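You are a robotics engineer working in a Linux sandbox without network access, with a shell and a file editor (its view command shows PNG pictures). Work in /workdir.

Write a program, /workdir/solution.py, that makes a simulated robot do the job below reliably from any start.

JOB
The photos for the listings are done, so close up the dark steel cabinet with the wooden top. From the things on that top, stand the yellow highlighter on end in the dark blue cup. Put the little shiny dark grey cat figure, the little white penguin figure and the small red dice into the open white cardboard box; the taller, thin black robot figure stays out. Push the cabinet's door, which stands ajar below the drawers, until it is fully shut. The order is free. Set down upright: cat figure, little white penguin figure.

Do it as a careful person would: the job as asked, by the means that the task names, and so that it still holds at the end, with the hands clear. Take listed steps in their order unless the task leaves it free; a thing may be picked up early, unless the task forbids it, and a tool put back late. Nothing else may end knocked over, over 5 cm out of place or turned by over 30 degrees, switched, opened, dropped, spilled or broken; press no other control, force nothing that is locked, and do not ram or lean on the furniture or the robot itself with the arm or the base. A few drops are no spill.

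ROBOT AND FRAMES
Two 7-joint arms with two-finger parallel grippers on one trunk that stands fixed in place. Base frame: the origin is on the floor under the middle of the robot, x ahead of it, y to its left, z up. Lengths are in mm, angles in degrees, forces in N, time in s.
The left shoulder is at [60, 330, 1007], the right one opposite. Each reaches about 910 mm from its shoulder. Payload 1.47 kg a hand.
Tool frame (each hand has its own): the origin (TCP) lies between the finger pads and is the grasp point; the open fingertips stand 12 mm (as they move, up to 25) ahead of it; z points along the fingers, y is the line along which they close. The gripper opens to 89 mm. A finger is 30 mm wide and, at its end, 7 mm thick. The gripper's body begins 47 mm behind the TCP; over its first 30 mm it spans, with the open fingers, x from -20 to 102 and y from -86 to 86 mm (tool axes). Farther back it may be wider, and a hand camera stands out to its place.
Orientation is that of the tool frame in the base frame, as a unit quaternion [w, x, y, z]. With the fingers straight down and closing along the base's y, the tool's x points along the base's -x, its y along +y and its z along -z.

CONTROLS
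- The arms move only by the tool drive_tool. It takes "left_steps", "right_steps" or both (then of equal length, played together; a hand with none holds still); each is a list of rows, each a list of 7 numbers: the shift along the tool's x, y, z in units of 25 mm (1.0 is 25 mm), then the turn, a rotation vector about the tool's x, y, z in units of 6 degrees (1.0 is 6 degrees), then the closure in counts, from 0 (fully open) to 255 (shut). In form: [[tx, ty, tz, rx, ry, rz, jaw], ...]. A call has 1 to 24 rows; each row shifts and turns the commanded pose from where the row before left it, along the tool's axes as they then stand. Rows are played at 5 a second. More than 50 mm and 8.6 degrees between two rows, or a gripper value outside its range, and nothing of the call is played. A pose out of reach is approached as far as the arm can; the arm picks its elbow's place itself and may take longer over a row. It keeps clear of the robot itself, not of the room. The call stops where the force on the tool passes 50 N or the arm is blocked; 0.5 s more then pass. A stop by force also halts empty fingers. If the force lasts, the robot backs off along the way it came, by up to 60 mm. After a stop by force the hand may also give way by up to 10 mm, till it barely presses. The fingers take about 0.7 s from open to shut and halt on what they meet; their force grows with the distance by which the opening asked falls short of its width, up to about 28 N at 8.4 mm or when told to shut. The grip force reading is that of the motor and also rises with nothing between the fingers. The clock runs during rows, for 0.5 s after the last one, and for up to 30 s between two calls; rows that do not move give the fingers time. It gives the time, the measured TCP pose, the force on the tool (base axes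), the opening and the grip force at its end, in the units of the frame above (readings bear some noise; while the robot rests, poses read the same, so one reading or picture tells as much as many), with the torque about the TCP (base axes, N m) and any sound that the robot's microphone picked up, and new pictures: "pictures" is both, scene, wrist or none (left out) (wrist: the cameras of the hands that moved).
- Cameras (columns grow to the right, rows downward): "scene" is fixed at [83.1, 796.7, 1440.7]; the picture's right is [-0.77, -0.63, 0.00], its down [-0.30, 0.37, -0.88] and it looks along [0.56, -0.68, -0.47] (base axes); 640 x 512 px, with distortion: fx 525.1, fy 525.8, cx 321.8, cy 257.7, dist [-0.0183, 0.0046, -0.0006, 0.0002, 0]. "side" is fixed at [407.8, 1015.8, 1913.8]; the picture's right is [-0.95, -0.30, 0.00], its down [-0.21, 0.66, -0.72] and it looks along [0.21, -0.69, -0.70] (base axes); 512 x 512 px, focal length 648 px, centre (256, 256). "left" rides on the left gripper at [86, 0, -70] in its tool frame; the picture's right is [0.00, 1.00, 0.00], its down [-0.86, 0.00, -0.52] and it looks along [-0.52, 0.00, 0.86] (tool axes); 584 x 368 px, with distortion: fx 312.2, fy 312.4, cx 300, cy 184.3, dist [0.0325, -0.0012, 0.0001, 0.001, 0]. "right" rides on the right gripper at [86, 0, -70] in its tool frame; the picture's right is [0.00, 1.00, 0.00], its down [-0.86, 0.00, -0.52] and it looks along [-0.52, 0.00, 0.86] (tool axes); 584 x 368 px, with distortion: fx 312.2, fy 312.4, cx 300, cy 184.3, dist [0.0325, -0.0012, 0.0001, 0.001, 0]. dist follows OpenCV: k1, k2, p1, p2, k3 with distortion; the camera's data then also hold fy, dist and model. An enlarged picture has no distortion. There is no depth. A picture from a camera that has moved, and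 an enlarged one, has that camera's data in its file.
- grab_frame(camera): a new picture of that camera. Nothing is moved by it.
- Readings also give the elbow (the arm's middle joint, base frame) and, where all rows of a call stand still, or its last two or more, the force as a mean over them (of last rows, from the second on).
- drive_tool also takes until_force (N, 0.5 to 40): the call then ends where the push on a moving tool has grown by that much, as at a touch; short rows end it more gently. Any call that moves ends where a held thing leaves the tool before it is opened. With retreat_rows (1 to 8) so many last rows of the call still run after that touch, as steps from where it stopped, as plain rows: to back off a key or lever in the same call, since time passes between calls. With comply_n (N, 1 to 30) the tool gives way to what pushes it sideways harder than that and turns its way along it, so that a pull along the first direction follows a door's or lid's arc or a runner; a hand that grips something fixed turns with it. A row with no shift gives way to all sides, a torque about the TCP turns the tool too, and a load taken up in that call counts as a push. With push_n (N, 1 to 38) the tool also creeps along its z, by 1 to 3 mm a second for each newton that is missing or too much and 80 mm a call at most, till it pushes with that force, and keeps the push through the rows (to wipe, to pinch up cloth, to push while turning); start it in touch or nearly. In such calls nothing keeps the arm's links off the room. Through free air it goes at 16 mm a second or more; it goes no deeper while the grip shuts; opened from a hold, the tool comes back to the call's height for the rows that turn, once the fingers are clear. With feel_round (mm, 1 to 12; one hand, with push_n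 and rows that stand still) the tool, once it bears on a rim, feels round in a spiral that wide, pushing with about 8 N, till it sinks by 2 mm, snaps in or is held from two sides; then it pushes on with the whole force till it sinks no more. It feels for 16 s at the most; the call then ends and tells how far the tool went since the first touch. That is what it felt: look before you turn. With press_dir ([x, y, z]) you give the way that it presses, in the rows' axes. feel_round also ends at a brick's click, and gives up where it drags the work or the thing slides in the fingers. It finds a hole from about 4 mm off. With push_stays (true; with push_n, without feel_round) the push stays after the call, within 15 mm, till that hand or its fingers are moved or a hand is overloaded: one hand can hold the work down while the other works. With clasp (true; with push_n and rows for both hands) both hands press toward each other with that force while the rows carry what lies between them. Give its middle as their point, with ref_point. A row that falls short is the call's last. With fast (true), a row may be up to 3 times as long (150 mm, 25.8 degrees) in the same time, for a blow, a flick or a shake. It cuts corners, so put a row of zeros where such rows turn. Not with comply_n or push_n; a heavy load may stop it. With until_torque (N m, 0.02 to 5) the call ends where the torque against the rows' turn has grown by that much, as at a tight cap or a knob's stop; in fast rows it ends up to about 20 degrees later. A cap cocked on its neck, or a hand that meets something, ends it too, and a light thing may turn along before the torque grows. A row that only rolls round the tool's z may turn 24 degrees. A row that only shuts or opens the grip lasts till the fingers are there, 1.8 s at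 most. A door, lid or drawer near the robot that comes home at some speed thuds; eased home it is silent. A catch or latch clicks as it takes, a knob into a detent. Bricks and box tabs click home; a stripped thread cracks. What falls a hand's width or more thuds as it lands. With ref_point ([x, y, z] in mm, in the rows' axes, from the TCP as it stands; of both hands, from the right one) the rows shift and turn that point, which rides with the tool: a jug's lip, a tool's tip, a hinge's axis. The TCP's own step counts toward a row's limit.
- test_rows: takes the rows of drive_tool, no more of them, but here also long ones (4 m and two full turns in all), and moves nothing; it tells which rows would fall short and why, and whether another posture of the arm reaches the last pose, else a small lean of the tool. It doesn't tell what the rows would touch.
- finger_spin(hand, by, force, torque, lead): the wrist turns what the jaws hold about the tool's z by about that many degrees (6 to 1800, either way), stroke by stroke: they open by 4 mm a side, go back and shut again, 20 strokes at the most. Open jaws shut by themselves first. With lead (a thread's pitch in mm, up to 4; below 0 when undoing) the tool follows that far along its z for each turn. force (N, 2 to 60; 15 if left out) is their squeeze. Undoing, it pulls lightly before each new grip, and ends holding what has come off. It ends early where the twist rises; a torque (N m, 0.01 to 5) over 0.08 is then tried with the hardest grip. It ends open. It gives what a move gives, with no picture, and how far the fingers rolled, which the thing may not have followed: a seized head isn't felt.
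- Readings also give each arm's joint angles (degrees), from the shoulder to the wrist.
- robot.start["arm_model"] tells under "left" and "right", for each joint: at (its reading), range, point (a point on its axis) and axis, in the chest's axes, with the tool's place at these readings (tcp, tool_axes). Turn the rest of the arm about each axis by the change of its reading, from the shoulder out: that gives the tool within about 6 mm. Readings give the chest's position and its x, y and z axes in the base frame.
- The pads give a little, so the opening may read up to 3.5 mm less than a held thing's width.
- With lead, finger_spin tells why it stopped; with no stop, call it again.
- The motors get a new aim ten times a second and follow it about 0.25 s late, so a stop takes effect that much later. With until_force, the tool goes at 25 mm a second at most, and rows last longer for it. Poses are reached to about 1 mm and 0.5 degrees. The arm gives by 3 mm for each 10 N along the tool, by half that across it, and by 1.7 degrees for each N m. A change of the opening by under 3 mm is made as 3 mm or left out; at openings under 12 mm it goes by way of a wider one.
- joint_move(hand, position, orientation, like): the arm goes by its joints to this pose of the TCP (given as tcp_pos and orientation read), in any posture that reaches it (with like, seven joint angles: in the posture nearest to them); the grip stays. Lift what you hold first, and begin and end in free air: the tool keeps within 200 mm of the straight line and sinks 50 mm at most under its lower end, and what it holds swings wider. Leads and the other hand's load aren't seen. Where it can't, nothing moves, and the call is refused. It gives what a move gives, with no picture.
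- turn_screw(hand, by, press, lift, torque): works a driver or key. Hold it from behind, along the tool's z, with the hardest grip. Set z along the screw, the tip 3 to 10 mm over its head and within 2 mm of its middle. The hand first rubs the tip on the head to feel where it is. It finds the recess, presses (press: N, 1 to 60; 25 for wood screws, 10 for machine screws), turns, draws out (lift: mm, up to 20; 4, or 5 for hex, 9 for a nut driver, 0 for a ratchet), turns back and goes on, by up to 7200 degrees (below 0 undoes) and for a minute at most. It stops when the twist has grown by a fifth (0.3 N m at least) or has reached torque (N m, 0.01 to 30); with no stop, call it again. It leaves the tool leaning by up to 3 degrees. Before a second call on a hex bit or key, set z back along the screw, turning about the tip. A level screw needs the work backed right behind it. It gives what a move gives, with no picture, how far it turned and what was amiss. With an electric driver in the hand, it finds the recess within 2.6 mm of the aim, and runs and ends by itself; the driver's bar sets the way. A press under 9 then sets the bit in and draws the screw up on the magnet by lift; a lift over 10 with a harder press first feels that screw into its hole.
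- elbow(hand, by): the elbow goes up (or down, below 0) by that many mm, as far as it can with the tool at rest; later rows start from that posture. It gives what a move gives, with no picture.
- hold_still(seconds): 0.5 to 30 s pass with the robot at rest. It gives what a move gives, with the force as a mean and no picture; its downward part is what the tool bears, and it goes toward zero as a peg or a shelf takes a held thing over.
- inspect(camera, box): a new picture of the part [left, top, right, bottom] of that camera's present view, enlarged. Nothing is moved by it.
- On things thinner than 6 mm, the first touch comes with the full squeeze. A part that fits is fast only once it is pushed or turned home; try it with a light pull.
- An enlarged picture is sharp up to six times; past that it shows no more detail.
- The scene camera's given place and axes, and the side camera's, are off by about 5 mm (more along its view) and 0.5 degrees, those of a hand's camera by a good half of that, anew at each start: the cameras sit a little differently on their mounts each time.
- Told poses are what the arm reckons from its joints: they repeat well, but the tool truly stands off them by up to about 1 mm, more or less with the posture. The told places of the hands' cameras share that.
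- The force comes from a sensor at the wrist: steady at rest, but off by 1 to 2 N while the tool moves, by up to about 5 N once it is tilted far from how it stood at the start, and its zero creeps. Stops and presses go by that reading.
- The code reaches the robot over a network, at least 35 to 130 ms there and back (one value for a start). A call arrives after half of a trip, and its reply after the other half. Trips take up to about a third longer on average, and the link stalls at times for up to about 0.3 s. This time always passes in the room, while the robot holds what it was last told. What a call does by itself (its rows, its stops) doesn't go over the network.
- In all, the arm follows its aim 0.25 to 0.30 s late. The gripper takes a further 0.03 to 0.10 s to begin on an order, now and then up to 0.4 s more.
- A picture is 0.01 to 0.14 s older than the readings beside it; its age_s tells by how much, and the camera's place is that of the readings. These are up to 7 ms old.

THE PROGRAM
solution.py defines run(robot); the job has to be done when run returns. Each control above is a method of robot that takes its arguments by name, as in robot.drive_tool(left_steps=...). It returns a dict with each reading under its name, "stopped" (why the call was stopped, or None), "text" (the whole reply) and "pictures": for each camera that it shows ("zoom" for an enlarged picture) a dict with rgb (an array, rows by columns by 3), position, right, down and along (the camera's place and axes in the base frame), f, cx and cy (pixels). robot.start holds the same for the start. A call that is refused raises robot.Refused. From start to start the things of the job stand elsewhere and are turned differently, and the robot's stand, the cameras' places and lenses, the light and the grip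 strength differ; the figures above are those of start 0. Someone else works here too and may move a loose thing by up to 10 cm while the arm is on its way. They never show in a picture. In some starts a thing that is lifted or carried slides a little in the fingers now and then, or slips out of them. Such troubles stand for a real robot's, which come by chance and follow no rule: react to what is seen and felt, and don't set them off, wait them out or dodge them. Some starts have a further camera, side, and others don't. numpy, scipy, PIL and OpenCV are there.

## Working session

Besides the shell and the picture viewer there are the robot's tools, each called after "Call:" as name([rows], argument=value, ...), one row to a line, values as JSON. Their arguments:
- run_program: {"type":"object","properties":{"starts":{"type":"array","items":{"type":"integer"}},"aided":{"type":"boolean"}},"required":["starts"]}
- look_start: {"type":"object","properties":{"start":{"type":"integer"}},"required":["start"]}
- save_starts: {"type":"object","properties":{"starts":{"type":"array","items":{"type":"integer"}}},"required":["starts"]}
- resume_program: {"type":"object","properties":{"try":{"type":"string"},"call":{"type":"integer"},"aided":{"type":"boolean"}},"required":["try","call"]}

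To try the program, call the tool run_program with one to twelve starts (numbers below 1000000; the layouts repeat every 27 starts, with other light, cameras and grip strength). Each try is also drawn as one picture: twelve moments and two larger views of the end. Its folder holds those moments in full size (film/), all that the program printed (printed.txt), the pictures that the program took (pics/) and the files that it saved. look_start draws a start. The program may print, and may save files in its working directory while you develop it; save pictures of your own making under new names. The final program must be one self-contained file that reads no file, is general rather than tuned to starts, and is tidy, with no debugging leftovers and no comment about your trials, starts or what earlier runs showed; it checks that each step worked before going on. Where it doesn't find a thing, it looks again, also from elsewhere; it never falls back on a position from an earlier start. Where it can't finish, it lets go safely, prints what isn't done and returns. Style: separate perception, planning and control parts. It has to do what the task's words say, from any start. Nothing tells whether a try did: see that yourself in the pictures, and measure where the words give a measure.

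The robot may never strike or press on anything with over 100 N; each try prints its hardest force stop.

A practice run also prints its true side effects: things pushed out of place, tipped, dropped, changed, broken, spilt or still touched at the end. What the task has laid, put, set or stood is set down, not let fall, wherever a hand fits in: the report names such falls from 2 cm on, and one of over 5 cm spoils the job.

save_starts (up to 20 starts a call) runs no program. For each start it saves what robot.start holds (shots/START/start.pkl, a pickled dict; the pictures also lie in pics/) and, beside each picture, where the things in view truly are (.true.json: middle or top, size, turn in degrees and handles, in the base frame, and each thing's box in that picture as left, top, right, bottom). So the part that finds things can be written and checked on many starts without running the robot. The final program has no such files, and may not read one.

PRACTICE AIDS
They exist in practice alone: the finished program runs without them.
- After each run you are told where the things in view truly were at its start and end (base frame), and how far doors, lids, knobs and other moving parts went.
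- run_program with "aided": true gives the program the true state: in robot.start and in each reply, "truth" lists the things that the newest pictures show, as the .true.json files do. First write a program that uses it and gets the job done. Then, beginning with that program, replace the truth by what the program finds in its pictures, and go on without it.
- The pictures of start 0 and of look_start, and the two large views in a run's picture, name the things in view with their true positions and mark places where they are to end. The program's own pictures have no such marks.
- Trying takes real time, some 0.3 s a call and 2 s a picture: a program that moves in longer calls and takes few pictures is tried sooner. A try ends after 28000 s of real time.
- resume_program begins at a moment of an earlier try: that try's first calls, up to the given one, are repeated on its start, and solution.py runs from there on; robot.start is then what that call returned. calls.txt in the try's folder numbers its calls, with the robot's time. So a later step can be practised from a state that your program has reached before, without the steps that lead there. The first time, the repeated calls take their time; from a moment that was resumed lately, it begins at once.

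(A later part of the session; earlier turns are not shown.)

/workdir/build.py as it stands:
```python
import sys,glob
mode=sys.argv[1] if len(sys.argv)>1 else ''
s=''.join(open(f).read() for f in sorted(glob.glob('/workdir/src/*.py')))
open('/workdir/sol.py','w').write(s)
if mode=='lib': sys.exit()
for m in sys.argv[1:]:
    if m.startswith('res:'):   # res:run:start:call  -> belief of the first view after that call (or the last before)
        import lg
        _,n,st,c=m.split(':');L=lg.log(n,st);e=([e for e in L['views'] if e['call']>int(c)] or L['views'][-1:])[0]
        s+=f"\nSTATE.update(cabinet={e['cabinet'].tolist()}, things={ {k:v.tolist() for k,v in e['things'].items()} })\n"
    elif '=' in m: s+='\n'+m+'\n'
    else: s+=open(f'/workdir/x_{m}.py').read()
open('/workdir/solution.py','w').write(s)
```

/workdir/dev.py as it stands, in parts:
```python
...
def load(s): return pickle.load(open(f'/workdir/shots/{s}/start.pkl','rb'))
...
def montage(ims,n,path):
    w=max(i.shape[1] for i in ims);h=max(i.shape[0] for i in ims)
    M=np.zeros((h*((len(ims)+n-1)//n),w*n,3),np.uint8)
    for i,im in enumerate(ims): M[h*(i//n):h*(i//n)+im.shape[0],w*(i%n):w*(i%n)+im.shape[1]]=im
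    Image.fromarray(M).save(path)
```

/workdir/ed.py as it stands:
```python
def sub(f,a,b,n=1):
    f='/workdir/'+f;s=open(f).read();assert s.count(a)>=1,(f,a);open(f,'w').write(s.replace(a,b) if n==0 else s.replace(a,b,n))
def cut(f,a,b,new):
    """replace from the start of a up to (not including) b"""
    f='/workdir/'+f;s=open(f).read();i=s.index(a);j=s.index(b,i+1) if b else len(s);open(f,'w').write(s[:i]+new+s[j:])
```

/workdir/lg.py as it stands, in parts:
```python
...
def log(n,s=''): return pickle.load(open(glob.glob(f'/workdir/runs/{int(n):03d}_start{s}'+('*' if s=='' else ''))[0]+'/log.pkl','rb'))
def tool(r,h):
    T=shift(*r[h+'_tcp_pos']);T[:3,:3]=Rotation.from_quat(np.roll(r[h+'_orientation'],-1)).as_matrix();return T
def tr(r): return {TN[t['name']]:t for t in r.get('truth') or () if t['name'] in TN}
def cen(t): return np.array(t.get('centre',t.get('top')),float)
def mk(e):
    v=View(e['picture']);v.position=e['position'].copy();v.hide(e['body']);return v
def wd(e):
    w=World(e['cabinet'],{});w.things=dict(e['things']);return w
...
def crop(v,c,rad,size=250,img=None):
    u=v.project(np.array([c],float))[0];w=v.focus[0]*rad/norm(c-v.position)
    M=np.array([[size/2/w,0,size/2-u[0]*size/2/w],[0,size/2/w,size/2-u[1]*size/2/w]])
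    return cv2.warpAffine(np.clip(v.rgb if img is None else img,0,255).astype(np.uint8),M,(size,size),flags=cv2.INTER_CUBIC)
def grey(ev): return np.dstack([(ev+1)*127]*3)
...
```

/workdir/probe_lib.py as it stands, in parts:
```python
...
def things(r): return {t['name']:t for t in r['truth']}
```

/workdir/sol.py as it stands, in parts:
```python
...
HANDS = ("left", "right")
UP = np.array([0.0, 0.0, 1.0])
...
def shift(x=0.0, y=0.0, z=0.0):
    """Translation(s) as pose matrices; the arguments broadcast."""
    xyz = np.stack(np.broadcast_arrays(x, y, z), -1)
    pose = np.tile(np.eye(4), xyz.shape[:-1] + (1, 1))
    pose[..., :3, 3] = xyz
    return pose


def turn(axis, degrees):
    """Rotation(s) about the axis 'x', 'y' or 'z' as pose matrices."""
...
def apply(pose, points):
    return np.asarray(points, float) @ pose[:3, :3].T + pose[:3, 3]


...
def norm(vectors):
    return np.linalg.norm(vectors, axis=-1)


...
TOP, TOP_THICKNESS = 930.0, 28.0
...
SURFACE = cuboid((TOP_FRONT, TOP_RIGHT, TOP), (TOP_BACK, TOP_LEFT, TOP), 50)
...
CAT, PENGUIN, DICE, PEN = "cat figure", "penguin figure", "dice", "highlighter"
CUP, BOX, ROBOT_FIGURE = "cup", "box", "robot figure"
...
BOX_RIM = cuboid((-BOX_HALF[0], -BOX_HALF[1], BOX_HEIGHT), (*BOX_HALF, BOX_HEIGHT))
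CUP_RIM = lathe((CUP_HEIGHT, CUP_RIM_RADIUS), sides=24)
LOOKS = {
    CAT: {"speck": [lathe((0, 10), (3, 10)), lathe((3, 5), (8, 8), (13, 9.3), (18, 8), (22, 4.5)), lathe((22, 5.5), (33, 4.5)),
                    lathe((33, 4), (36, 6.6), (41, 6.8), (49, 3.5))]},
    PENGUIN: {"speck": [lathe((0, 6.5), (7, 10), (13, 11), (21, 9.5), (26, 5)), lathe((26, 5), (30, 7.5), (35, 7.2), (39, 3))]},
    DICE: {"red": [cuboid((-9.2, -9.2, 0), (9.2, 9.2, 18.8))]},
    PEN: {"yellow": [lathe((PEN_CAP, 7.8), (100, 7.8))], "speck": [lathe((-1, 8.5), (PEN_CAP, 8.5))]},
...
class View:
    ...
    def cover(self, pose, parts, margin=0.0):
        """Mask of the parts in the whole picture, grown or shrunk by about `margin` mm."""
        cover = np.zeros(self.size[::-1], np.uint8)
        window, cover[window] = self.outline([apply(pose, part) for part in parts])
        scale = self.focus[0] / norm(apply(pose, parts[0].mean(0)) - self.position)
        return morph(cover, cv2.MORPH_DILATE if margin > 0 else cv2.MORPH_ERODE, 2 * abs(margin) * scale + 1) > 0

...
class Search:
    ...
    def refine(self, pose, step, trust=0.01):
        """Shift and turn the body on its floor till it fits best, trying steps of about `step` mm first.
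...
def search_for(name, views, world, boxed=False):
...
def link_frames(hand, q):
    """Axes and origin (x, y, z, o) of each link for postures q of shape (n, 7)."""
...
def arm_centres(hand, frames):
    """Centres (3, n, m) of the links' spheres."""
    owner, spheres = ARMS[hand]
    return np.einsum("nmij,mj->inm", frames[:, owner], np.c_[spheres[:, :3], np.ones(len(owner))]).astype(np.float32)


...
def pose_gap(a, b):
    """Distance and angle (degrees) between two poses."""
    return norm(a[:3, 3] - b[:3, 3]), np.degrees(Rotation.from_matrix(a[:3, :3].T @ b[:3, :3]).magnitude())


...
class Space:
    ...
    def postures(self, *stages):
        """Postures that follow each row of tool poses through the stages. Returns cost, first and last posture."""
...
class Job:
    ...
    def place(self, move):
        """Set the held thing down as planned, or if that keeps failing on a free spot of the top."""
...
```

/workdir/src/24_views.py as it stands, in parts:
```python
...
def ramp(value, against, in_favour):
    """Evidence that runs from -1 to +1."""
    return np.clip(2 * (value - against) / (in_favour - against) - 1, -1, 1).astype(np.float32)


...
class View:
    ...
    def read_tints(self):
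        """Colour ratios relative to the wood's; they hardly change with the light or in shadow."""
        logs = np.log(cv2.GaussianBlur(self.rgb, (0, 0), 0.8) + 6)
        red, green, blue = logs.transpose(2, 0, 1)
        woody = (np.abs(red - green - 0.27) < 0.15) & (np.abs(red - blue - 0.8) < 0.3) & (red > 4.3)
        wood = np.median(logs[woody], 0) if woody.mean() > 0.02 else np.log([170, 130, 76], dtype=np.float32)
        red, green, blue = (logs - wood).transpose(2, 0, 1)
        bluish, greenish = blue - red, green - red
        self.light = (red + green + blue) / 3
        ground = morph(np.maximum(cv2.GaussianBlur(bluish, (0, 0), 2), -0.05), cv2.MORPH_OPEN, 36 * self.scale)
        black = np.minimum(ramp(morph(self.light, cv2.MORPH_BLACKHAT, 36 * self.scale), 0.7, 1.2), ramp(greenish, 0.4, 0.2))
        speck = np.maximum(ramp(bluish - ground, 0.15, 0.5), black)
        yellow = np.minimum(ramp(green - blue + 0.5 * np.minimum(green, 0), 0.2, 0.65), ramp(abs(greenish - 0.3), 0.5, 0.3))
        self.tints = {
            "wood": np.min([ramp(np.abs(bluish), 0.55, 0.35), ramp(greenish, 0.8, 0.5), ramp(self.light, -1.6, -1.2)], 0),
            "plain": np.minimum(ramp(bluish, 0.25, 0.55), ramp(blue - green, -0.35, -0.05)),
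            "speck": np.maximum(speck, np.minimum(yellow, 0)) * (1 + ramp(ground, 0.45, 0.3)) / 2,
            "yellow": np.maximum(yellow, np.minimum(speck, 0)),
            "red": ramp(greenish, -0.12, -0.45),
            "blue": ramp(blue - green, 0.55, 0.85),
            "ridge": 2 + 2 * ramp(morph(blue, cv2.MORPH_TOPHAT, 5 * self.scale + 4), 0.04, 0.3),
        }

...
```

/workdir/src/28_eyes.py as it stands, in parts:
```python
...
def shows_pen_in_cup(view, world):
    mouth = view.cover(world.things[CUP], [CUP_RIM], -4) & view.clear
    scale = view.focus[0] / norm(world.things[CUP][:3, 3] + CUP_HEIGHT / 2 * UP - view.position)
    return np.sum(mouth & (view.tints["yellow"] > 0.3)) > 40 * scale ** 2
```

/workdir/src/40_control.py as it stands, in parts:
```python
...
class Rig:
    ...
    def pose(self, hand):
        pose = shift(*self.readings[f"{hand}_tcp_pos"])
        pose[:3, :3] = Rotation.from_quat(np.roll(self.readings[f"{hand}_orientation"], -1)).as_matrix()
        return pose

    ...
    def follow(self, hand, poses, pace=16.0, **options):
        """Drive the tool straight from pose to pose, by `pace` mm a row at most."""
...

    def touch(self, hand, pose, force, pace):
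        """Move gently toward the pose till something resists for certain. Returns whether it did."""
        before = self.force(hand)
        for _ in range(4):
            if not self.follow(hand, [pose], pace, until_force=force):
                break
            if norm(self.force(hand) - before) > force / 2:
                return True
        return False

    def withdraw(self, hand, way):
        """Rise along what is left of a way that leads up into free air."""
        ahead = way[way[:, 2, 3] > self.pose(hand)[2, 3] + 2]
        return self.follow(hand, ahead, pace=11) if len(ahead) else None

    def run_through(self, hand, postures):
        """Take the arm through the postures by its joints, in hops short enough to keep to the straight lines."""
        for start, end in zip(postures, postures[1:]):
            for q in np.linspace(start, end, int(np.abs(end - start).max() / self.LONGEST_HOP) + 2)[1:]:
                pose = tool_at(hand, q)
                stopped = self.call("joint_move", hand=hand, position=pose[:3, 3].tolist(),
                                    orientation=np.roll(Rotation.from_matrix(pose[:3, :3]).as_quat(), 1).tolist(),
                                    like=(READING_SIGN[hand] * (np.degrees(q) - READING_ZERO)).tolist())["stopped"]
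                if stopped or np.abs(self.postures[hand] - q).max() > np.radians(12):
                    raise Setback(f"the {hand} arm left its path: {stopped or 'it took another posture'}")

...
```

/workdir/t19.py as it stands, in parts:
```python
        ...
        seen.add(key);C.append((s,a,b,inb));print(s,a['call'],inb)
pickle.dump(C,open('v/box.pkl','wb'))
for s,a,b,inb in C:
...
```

```bash
cd /workdir && cat x_probe.py; head -c 2500 runs/009_start3/notes.txt
```

```text
def _work(self):
    self.find_furniture(); self.survey(); rig, w, h = self.rig, self.world, 'left'
    trials = {CAT: [(38.5, 0, 15), (38.5, -8, 17), (38.5, -10, 20), (13, 0, 17), (13, 0, 19.5), (38.5, 12, 22)],
              PENGUIN: [(13, 0, 17), (32, 0, 19.5), (32, -7, 19.5), (32, -10, 19.5), (32, 10, 21.5), (32, 13, 22.5)]}
    for name in (CAT, PENGUIN):
        out = []; alive = True
        c = np.array(TRUTH[name]['centre']); yaw = heading(c - SHOULDER[h])
        T = shift(c[0], c[1], TOP + 110) @ turn('z', yaw) @ leaning(0)
        cost, q, _ = Space(w, h).postures(T[None])
        if not np.isfinite(cost[0]): print(name, 'unreachable'); continue
        self.travel(h, q); rig.set_opening(h, 36); rig.picture(h)
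        for height, px, pz in trials[name]:
            for k in range(3):
                t = TRUTH[name]; c = np.array(t['centre'])
                G = shift(c[0], c[1], TOP) @ turn('z', yaw - 25) @ grip_at(height, 0, px, pz)
                rig.follow(h, [moved(G, 8 * UP), G], pace=14); rel = (heading(G[:3, 1]) - t['yaw'] + 90) % 180 - 90
                rig.set_opening(h, 0); w0 = rig.opening(h)
                rig.call('hold_still', seconds=2.5); w1 = rig.opening(h)
                up = shift(c[0], c[1], TOP + 60) @ turn('z', yaw + 25) @ grip_at(height, 0, px, pz)
                w2 = w3 = 0
                if w1 > 4:
                    rig.follow(h, [moved(G, 60 * UP), up], pace=11); w2 = rig.opening(h)
                if w2 > 4:
                    rig.follow(h, [moved(up, -59.5 * UP)], pace=10); w3 = rig.opening(h)
                out.append(f"({height},{px},{pz}) r{rel:.0f} {w0},{w1},{w2} t{TRUTH[name]['tilt']}")
                rig.set_opening(h, 36); rig.follow(h, [moved(rig.pose(h), 45 * UP)], pace=20)
                if w3 < 4 or TRUTH[name]['tilt'] > 20: alive = False; break
            if not alive: break
        say(name, ' | '.join(out), 'ALIVE' if alive else f"DROP {np.array(TRUTH[name]['centre']) - c}")
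        w.things.pop(name)
Job.work = _work
0 #0 find_furniture [273.5 587. ] 45.0 door 24.0
21 #0 survey  cat[1,-1] pen[3,1] dic[1,0] hig/L[2,-1] rob[245,1027] cup[0,1] box[0,2]
41 #17 pick high l cost 2.7 w16.0 h90 rest False
67    touch False dz-0.2 w16.0
71 #33 set_down  hig[2,15] tilt 90
91 #51 look_into_cup  cup[1,-1] hig:MISSING
116 #77 look_into_box  box[0,1] missing ['highlighter']
133 #91 look_into_cup  cup[-1,1] hig:MISSING
176 #126 look_into_box  box[0,1] missing ['highlighter']
196 #140 look_into_cup  cup[-1,0] hig:MISSING
196 #69 survey  cat[0,-1] pen[1,0] dic[0,0] hig:MISSING rob[246,1028] cup[-1,0] box[0,1]
222 #164 look_into_box  box[0,0] missing ['highlighter']
240 #178 look_into_cup  cup[-1,1] hig:MISSING
284 #213 look_into_box  box[0,1] missing ['highlighter']
304 #227 look_into_cup  cup[0,0] hig:MISSING
304 #156 survey  cat[1,-1] pen[2,0] dic[1,0] hig:MISSING rob[246,1027] cup[0,0] box[0,1]
332 #251 look_into_box  box[0,1] missing ['highlighter']
352 #265 look_into_cup  cup[0,1] hig:MISSING
395 #300 look_into_box  box[0,1] missing ['highlighter']
415 #314 look_into_cup  cup[0,1] hig:MISSING
415 #243 survey  cat[1,-1] pen[2,0] dic[1,0] hig:MISSING rob[245,1028] cup[0,1] box[0,1]
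442 #338 look_into_box  box[-1,1] missing ['highlighter']
462 #352 look_into_cup  cup[-1,1] hig:MISSING
504 #387 look_into_box  box[0,1] missing ['highlighter']
525 #401 look_into_cup  cup[-1,0] hig:MISSING
525 #330 survey  cat[0,-1] pen[1,0] dic[0,1] hig:MISSING rob[246,1028] cup[-1,0] box[0,1]
551 #425 look_into_box  box[0,0] missing ['highlighter']
568 #439 look_into_cup  cup[0,1] hig:MISSING
610 #474 look_into_box  box[0,1] missing ['highlighter']
630 #488 look_into_cup  cup[0,1] hig:MISSING
630 #417 survey  cat[1,-1] pen[2,0] dic[0,0] hig:MISSING rob[245,1027] cup[0,1] box[0,1]
652 #504 pick dice l cost 0.0 w19.2 h27 rest False
671    touch False dz1.2 w19.2
675 #522 set_down  dic[0,-1] tilt 0
688 #537 look_into_box  box[-1,0] dic[0,-1] missing ['highlighter']
705 #549 pick peng l cost 0.0 w24.3 h32 rest False
726    touch False dz1.8 w24.3
730 #564 set_down  pen[0,0] tilt 0
748 #581 look_into_box  box[-1,0] dic[0,-1] pen[0,0] missing ['highlighter']
765 #596 pick cat  l cost 0.2 w15.2 h48 rest False
786    touch False dz1.9 w15.2
789 #611 set_down  cat[0,1] tilt 0
805 #628 look_into_box  box[-1,0] dic[0,-1] pen[0,0] cat[0,1] missing ['highlighter']
832 #651 look_into_box  box[-1,0] dic[0,-1] pen[0,0] cat[0,1] missing ['highlighter']
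850 #665 look_into_cup  cup[-1,1] hig:MISSING
890 #700 look_into_bo
```

```bash
cd /workdir && cat > t20.py <<'E'
from lg import *
C=pickle.load(open('v/box.pkl','rb'));ims=[]
def edges(v):
    g=cv2.GaussianBlur(np.log(v.rgb+25),(0,0),0.9)
    G=lambda im:np.stack([cv2.Sobel(im,-1,1,0),cv2.Sobel(im,-1,0,1)],-1)/8
    fine=G(g)-G(cv2.GaussianBlur(g,(0,0),3))
    return np.sqrt((fine.mean(2)**2).sum(-1))
for s,a,b,inb in C:
    if (s,a['call']) in ((3,633),(11,731),(19,214)):
        for e in (a,b):
            v=mk(e);c=e['things'][BOX][:3,3]+20*UP;g=v.cover(e['things'][BOX],[BOX_RIM],-6)&v.clear
            E=edges(v);print(s,np.median(E[g]),np.percentile(E[g],99))
            ims+=[crop(v,c,85,380),crop(v,c,85,380,grey(np.clip(E/0.015-1,-1,1)))]
dev.montage(ims[:12],4,'v/a.png')
E
python3 t20.py
```

```text
3 0.006059413 0.12610728
3 0.0068470705 0.14069757
11 0.004375998 0.113005884
11 0.006069583 0.09096967
19 0.00729557 0.09144434
19 0.007074227 0.060090274
```

View /workdir/v/a.png

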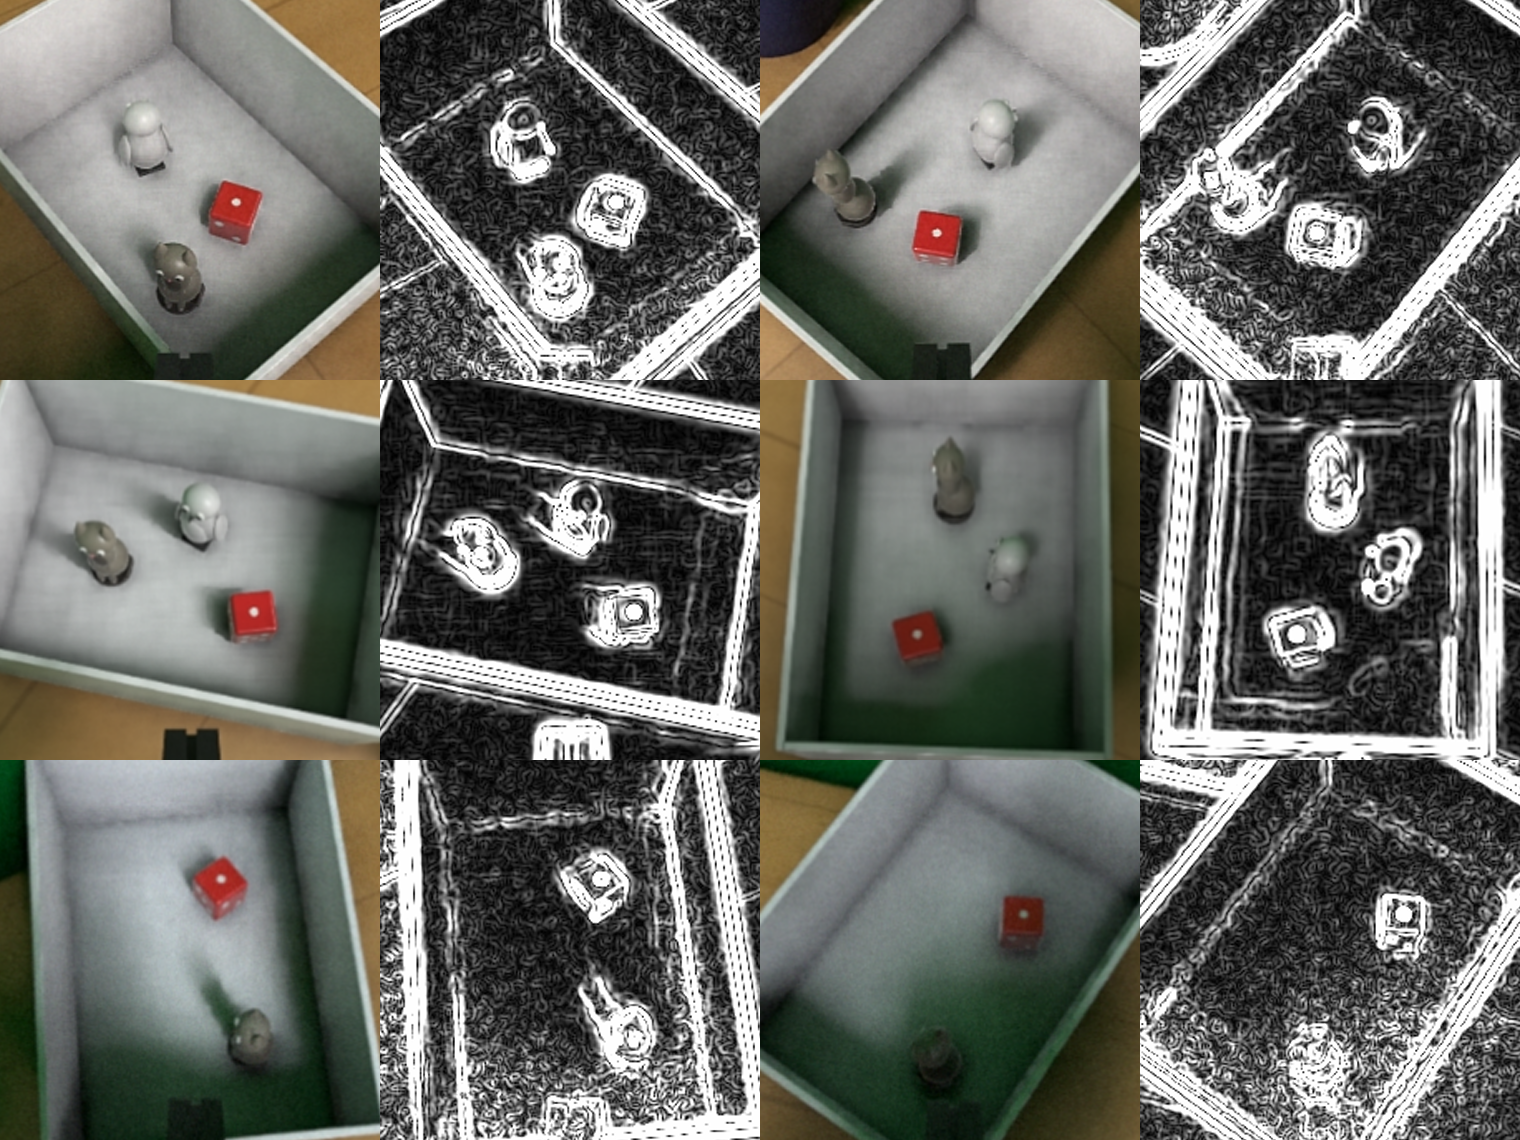

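```bash
cd /workdir && cat > t21.py <<'E'
from lg import *
# in-hand drift of held things in the aided runs
for d in sorted(glob.glob('runs/00[89]_*')+glob.glob('runs/01[0-3]_*')):
    L=pickle.load(open(d+'/log.pkl','rb'));held={}
    for i,e in enumerate(L['log']):
        r=e['reply']
        for n,t in tr(r).items():
            if n in (CUP,BOX): continue
            for h in HANDS:
                T=tool(r,h);p=apply(np.linalg.inv(T),cen(t))
                if 4<r[h+'_gripper_width']<26 and r[h+'_grip_force']>10 and norm(p)<70:
                    held.setdefault((n,h),[]).append((i,p,t.get('tilt'),r[h+'_gripper_width']))
    for (n,h),rows in held.items():
        groups=[[rows[0]]]
        for a,b in zip(rows,rows[1:]):
            if b[0]-a[0]>14 or norm(a[1]-b[1])>25: groups.append([])
            groups[-1].append(b)
        for g in groups:
            if len(g)>1: print(d[5:],n[:4],h[0],g[0][0],g[-1][0],len(g),g[0][1],'max drift',max((x[1]-g[0][1] for x in g),key=norm),'tilts',g[0][2],g[-1][2])
E
python3 t21.py
cat > t22.py <<'E'
from lg import *
ims=[]
for n,s,tag,k in ((9,3,'look_into_cup',3),(9,19,'look_into_cup',1),(9,11,'look_into_cup',2),(9,11,'set_down',3),(9,3,'set_down',3)):
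    L=log(n,s);V=[e for e in L['views'] if e['tag']==tag][:k]
    for e in V:
        v=mk(e);c=e['things'][CUP][:3,3]+110*UP
        logs=np.log(cv2.GaussianBlur(v.rgb,(0,0),1.2)+6)
        ims+=[crop(v,c,50,250,255*(v.rgb/255).clip(0,1)**0.6),crop(v,c,50,250,grey(np.clip((logs[...,1]-logs[...,2])/0.6,-1,1)))]
dev.montage(ims,6,'v/a.png')
E
python3 t22.py
```

```text
008_start1 high l 30 40 11 [ 8.   1.4 53.9] max drift [ 0.6 -0.8  0.9] tilts 12 76
008_start1 dice l 60 73 14 [-10.6   1.1  19.4] max drift [ 0.3 -1.1  0.4] tilts 0 0
008_start1 dice l 92 93 2 [-36.3 -43.6  34.4] max drift [ 5.2  4.4 -8.3] tilts 0 0
008_start1 dice l 121 122 2 [-51.5 -19.8  17.7] max drift [ 4.8 -0.8 -6.1] tilts 0 0
008_start1 peng l 85 93 9 [-16.8   0.4  24.8] max drift [ 1.1  4.2 -0.5] tilts 0 0
008_start1 peng l 121 122 2 [-44.1  21.2   9. ] max drift [ 5.1 -0.8 -5.8] tilts 0 0
008_start1 cat  l 112 122 11 [-17.3   2.1  23.2] max drift [-2.6 -1.2  0.9] tilts 5 5
008_start13 high l 30 41 12 [ 7.9 -0.6 52.7] max drift [ 1.5 -0.3  0.9] tilts 12 79
008_start13 dice l 59 68 10 [-9.8  0.7 18.7] max drift [-1.2 -1.8  1.1] tilts 0 0
008_start13 dice l 87 88 2 [-17.9 -35.1  52.8] max drift [ 4.2  0.6 -6.3] tilts 0 0
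008_start13 peng l 80 88 9 [-17.3  -0.   24.8] max drift [ 0.9 -0.2  0.5] tilts 1 0
008_start16 high l 34 48 15 [ 8.6 -1.5 42.1] max drift [-0.7 -1.2  0.4] tilts 16 78
008_start16 cat  l 177 180 4 [ -2.2 -10.6  32.9] max drift [0.3 0.9 1.5] tilts 90 100
008_start16 dice l 61 69 9 [ 0.2  0.2 20.9] max drift [ 0.  -1.1 -0.7] tilts 1 1
008_start16 dice l 89 90 2 [40.7 16.1 31.7] max drift [ 0.2 -0.5 -8.1] tilts 0 0
008_start16 peng l 82 90 9 [-1.4 -0.1 12.6] max drift [ 0.9 -0.5 -0.1] tilts 0 0
008_start2 high l 31 41 11 [ 7.8 -2.2 41.9] max drift [-0.9 -0.4 -0.8] tilts 14 78
008_start2 peng l 81 89 9 [ 0.2 -0.5 12. ] max drift [-0.2  0.7  0.2] tilts 0 0
008_start2 dice l 58 68 11 [-0.1  0.3 17.7] max drift [-0.7 -0.3  4.4] tilts 0 0
008_start2 dice l 88 89 2 [ 38.9 -31.2  32.2] max drift [ 0.1  0.9 -8.9] tilts 0 0
008_start6 high l 45 53 9 [-14.6  -3.1  15.6] max drift [-0.8  0.3  0.2] tilts 10 10
008_start6 peng l 181 190 10 [-12.9  -0.3  21.7] max drift [-1.   0.1  0.5] tilts 0 1
008_start6 high r 129 139 11 [-21.    0.8  45.3] max drift [-1.4 -0.4 -0.2] tilts 9 82
008_start6 dice l 160 169 10 [-8.3  0.6 20.7] max drift [-0.1 -1.2  0.2] tilts 1 1
008_start6 dice l 189 190 2 [-38.8  43.5  23.4] max drift [ 6.1 -0.3 -7.1] tilts 0 0
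008_start8 high l 28 39 12 [ 2.9 -2.1 43.5] max drift [-0.8 -0.6 -0.7] tilts 9 75
008_start8 dice l 57 65 9 [-9.   0.1 20.5] max drift [-0.6 -0.8  1.2] tilts 0 0
009_start11 high l 32 145 114 [ 1.9 -2.2 40.8] max drift [-9.8 -0.4  1.6] tilts 15 15
009_start11 high l 160 271 112 [ 0.2 -2.6 40.5] max drift [-8.6 -0.5  1.8] tilts 14 15
009_start11 dice r 466 477 12 [-8.5 -2.  19.4] max drift [-0.3  0.4  1.5] tilts 1 1
009_start11 peng l 509 520 12 [-9.4 -0.7 28.7] max drift [ 1.1 -0.7  0.4] tilts 7 8
009_start11 dice l 518 520 3 [-59.6  19.3  20.3] max drift [ 13.1  -0.5 -16.7] tilts 0 0
009_start11 cat  l 713 724 12 [-15.8   2.5  24.3] max drift [0.3 0.8 0.4] tilts 1 1
009_start19 high l 32 45 14 [ 1.8 -1.7 42.8] max drift [-1.  -1.4  0.2] tilts 16 84
009_start19 dice l 76 90 15 [-10.7  -0.1  19.4] max drift [-2.1  0.2  1.3] tilts 1 1
009_start19 cat  l 198 208 11 [-17.7   3.5  23.5] max drift [ 0.3 -0.9 -0.3] tilts 0 0
009_start3 high l 31 48 18 [ 0.  -3.  41.2] max drift [ 1.5  0.5 -0.7] tilts 15 74
009_start3 dice l 520 534 15 [-0.6 -0.3 16.7] max drift [0.8 1.  0.5] tilts 1 1
009_start3 dice l 576 578 3 [-37.   33.9  45.6] max drift [ -0.3  -0.1 -22.1] tilts 0 0
009_start3 peng l 562 578 17 [ 0.8 -0.6 12.7] max drift [0.7 1.4 0.4] tilts 1 1
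009_start3 cat  l 609 625 17 [-0.5 -0.6 23.8] max drift [1.4 0.5 0. ] tilts 1 1Traceback (most recent call last):
  File "/workdir/t21.py", line 4, in <module>
    L=pickle.load(open(d+'/log.pkl','rb'));held={}
                  ~~~~^^^^^^^^^^^^^^^^^^^
FileNotFoundError: [Errno 2] No such file or directory: 'runs/010_start19/log.pkl'
```

View /workdir/v/a.png

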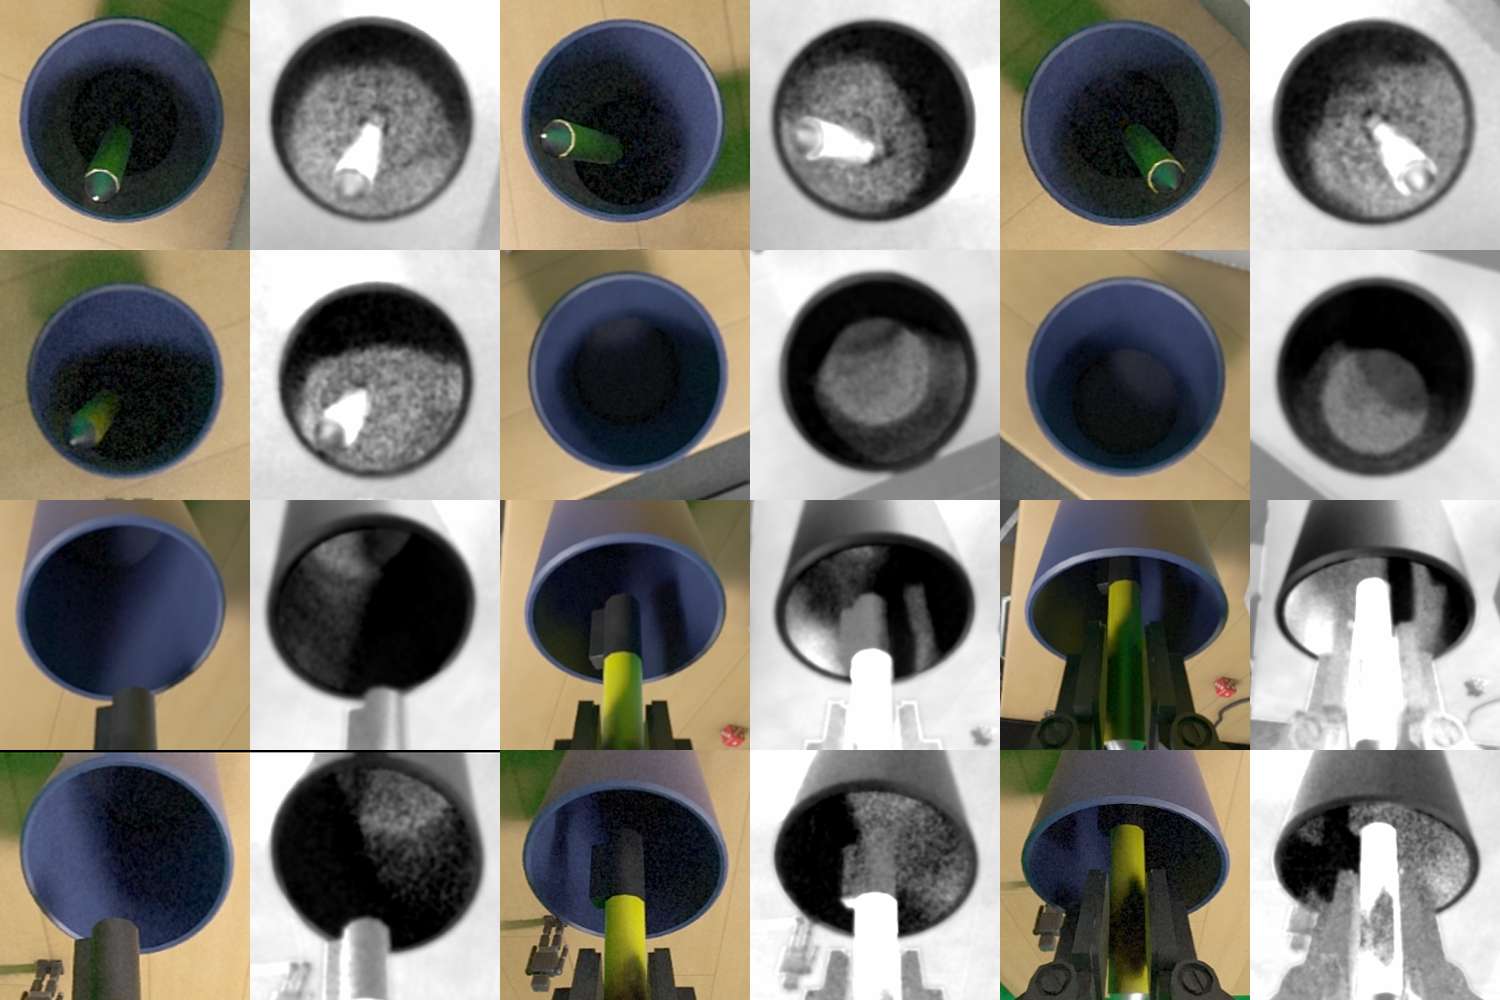

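```bash
cd /workdir && cat > e1.py <<'E'
from ed import *
cut('src/40_control.py','    def touch(self','    def withdraw','''    def touch(self, hand, pose, force, pace):
        """Move gently toward the pose till something resists close to it, or twice at one place. Returns whether it did."""
        stops = [pose]
        while len(stops) < 8 and self.follow(hand, [pose], pace, until_force=force):
            stops.append(self.pose(hand))
            if pose_gap(stops[-1], pose)[0] < 4 or pose_gap(*stops[-2:])[0] < 1.5:
                return True
        return False

''')
sub('src/40_control.py','''                if stopped or np.abs(self.postures[hand] - q).max() > np.radians(12):
''','''                centres = arm_centres(hand, link_frames(hand, np.array([q, self.postures[hand]])))
                if stopped or norm((centres[:, 0] - centres[:, 1]).T).max() > 45:
''')
sub('src/24_views.py','''            "ridge": 2''','''            "green": ramp(green - blue + wood[1] - wood[2], 0.3, 0.6),
            "ridge": 2''')
sub('src/28_eyes.py','''view.tints["yellow"] > 0.3)) > 40''','''view.tints["green"] > 0.3)) > 60''')
sub('src/28_eyes.py','''[CUP_RIM], -4)''','''[CUP_RIM], -6)''')
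E
python3 e1.py; python3 build.py lib; cat > t23.py <<'E'
from lg import *
for n,s in ((9,3),(9,19),(9,11)):
    L=log(n,s)
    out=[]
    for e in [e for e in L['views'] if e['tag']=='look_into_cup'][:9]:
        v=mk(e);w=wd(e);mouth=v.cover(w.things[CUP],[CUP_RIM],-6)&v.clear;scale=v.focus[0]/norm(w.things[CUP][:3,3]+55*UP-v.position)
        out.append(int(np.sum(mouth&(v.tints['green']>0.3))/scale**2))
    print(s,out)
    for e in [e for e in L['views'] if e['tag']=='set_down'][:3]:
        v=mk(e);w=wd(e);S=search_for(CUP,[v],w);f=S.refine(w.things[CUP],4,0.1)
        mouth=v.cover(w.things[CUP],[CUP_RIM],-3)&v.clear;top=v.cover(w.cabinet,[SURFACE],-5)&v.clear&~v.cover(w.things[CUP],LOOKS[CUP]['plain'],5)
        print('  ',f.match.__round__(2),f.shown.round(2),(f.pose-w.things[CUP])[:2,3],'bad light',np.percentile(v.light[mouth&(v.tints['blue']<0)],(10,50,90)),'top',np.percentile(v.light[top],(1,5,20,50)))
E
python3 t23.py
```

```text
3 [345, 337, 418, 324, 357, 353, 217, 365, 362]
   0.94 0.83 [ 1.1 -1.3] bad light [-3.1 -2.9 -2.7] top [-1.6 -1.1 -0.2 -0. ]
   0.89 0.58 [-0.  -0.1] bad light [-2.9 -2.7 -2.4] top [-1.9 -1.7 -0.8 -0.1]
   0.72 0.43 [-1.   0.2] bad light [-2.8 -2.6 -2.3] top [-1.9 -1.7 -0.9 -0.1]
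19 [303, 445]
   0.94 0.93 [ 2.2 -0.5] bad light [-2.7 -2.5 -0.9] top [-0.8 -0.5 -0.3  0. ]
   0.93 0.62 [-1.5  0.5] bad light [-2.8 -2.7 -2. ] top [-0.7 -0.5 -0.3  0. ]
   0.96 0.39 [1.4 0.5] bad light [-1.9 -1.7 -1.4] top [-0.7 -0.5 -0.3  0. ]
11 [0, 0, 0, 0, 0, 0, 0, 0, 0]
   0.91 0.87 [-1.2 -0.2] bad light [-2.8 -2.7 -2.7] top [-0.9 -0.7 -0.2 -0. ]
   0.63 0.62 [-0.2  0. ] bad light [-2.5 -2.2 -2.1] top [-1.3 -0.8 -0.2 -0. ]
   0.26 0.49 [ 0.1 -0.7] bad light [-2.7 -2.5 -2.1] top [-1.3 -0.9 -0.3 -0.1]
```

```bash
cd /workdir && cat > e1.py <<'E'
from ed import *
sub('src/24_views.py','''        self.tints = {
''','''        murk = np.minimum(ramp(self.light, -1.4, -1.9), 0)
        self.tints = {
''')
sub('src/24_views.py','''np.minimum(ramp(bluish, 0.25, 0.55), ramp(blue - green, -0.35, -0.05)),''','''np.maximum(np.minimum(ramp(bluish, 0.25, 0.55), ramp(blue - green, -0.35, -0.05)), murk),''')
sub('src/24_views.py','''"blue": ramp(blue - green, 0.55, 0.85),''','''"blue": np.maximum(ramp(blue - green, 0.55, 0.85), murk),''')
E
python3 e1.py; python3 build.py lib; python3 t23.py | cut -c1-40; cat > t24.py <<'E'
from lg import *
C=pickle.load(open('v/box.pkl','rb'));ims=[]
for s,a,b,inb in C:
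    if (s,a['call']) in ((3,633),(11,731),(19,214)):
        for e in (a,b):
            v=mk(e);t=b['truth'][DICE];c=cen(t)
            logs=np.log(cv2.GaussianBlur(v.rgb,(0,0),.8)+6)
            ims+=[crop(v,c,30,200),crop(v,c,30,200,grey(v.tints['red'])),crop(v,c,30,200,grey(v.cover(shift(c[0],c[1],TOP+3)@turn('z',t['yaw']),LOOKS[DICE]['red'])*1.))]
dev.montage(ims,6,'v/a.png')
E
python3 t24.py
```

```text
3 [345, 337, 418, 324, 357, 353, 217, 36Traceback (most recent call last):
  File "/workdir/t23.py", line 12, in <module>
    print('  ',f.match.__round__(2),f.shown.round(2),(f.pose-w.things[CUP])[:2,3],'bad light',np.percentile(v.light[mouth&(v.tints['blue']<0)],(10,50,90)),'top',np.percentile(v.light[top],(1,5,20,50)))
                                                                                              ~~~~~~~~~~~~~^^^^^^^^^^^^^^^^^^^^^^^^^^^^^^^^^^^^^^^^^^^^^^^
    return _quantile_unchecked(
        a, q, axis, out, overwrite_input, method, keepdims, weights)
    return _ureduce(a,
                    func=_quantile_ureduce_func,
    ...<5 lines>...
                    overwrite_input=overwrite_input,
                    method=method)
    r = func(a, **kwargs)
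    result = _quantile(arr,
                       quantiles=q,
    ...<2 lines>...
                       out=out,
                       weights=wgt)
    slices_having_nans = np.isnan(arr[-1, ...])
                                  ~~~^^^^^^^^^
IndexError: index -1 is out of bounds for axis 0 with size 0
```

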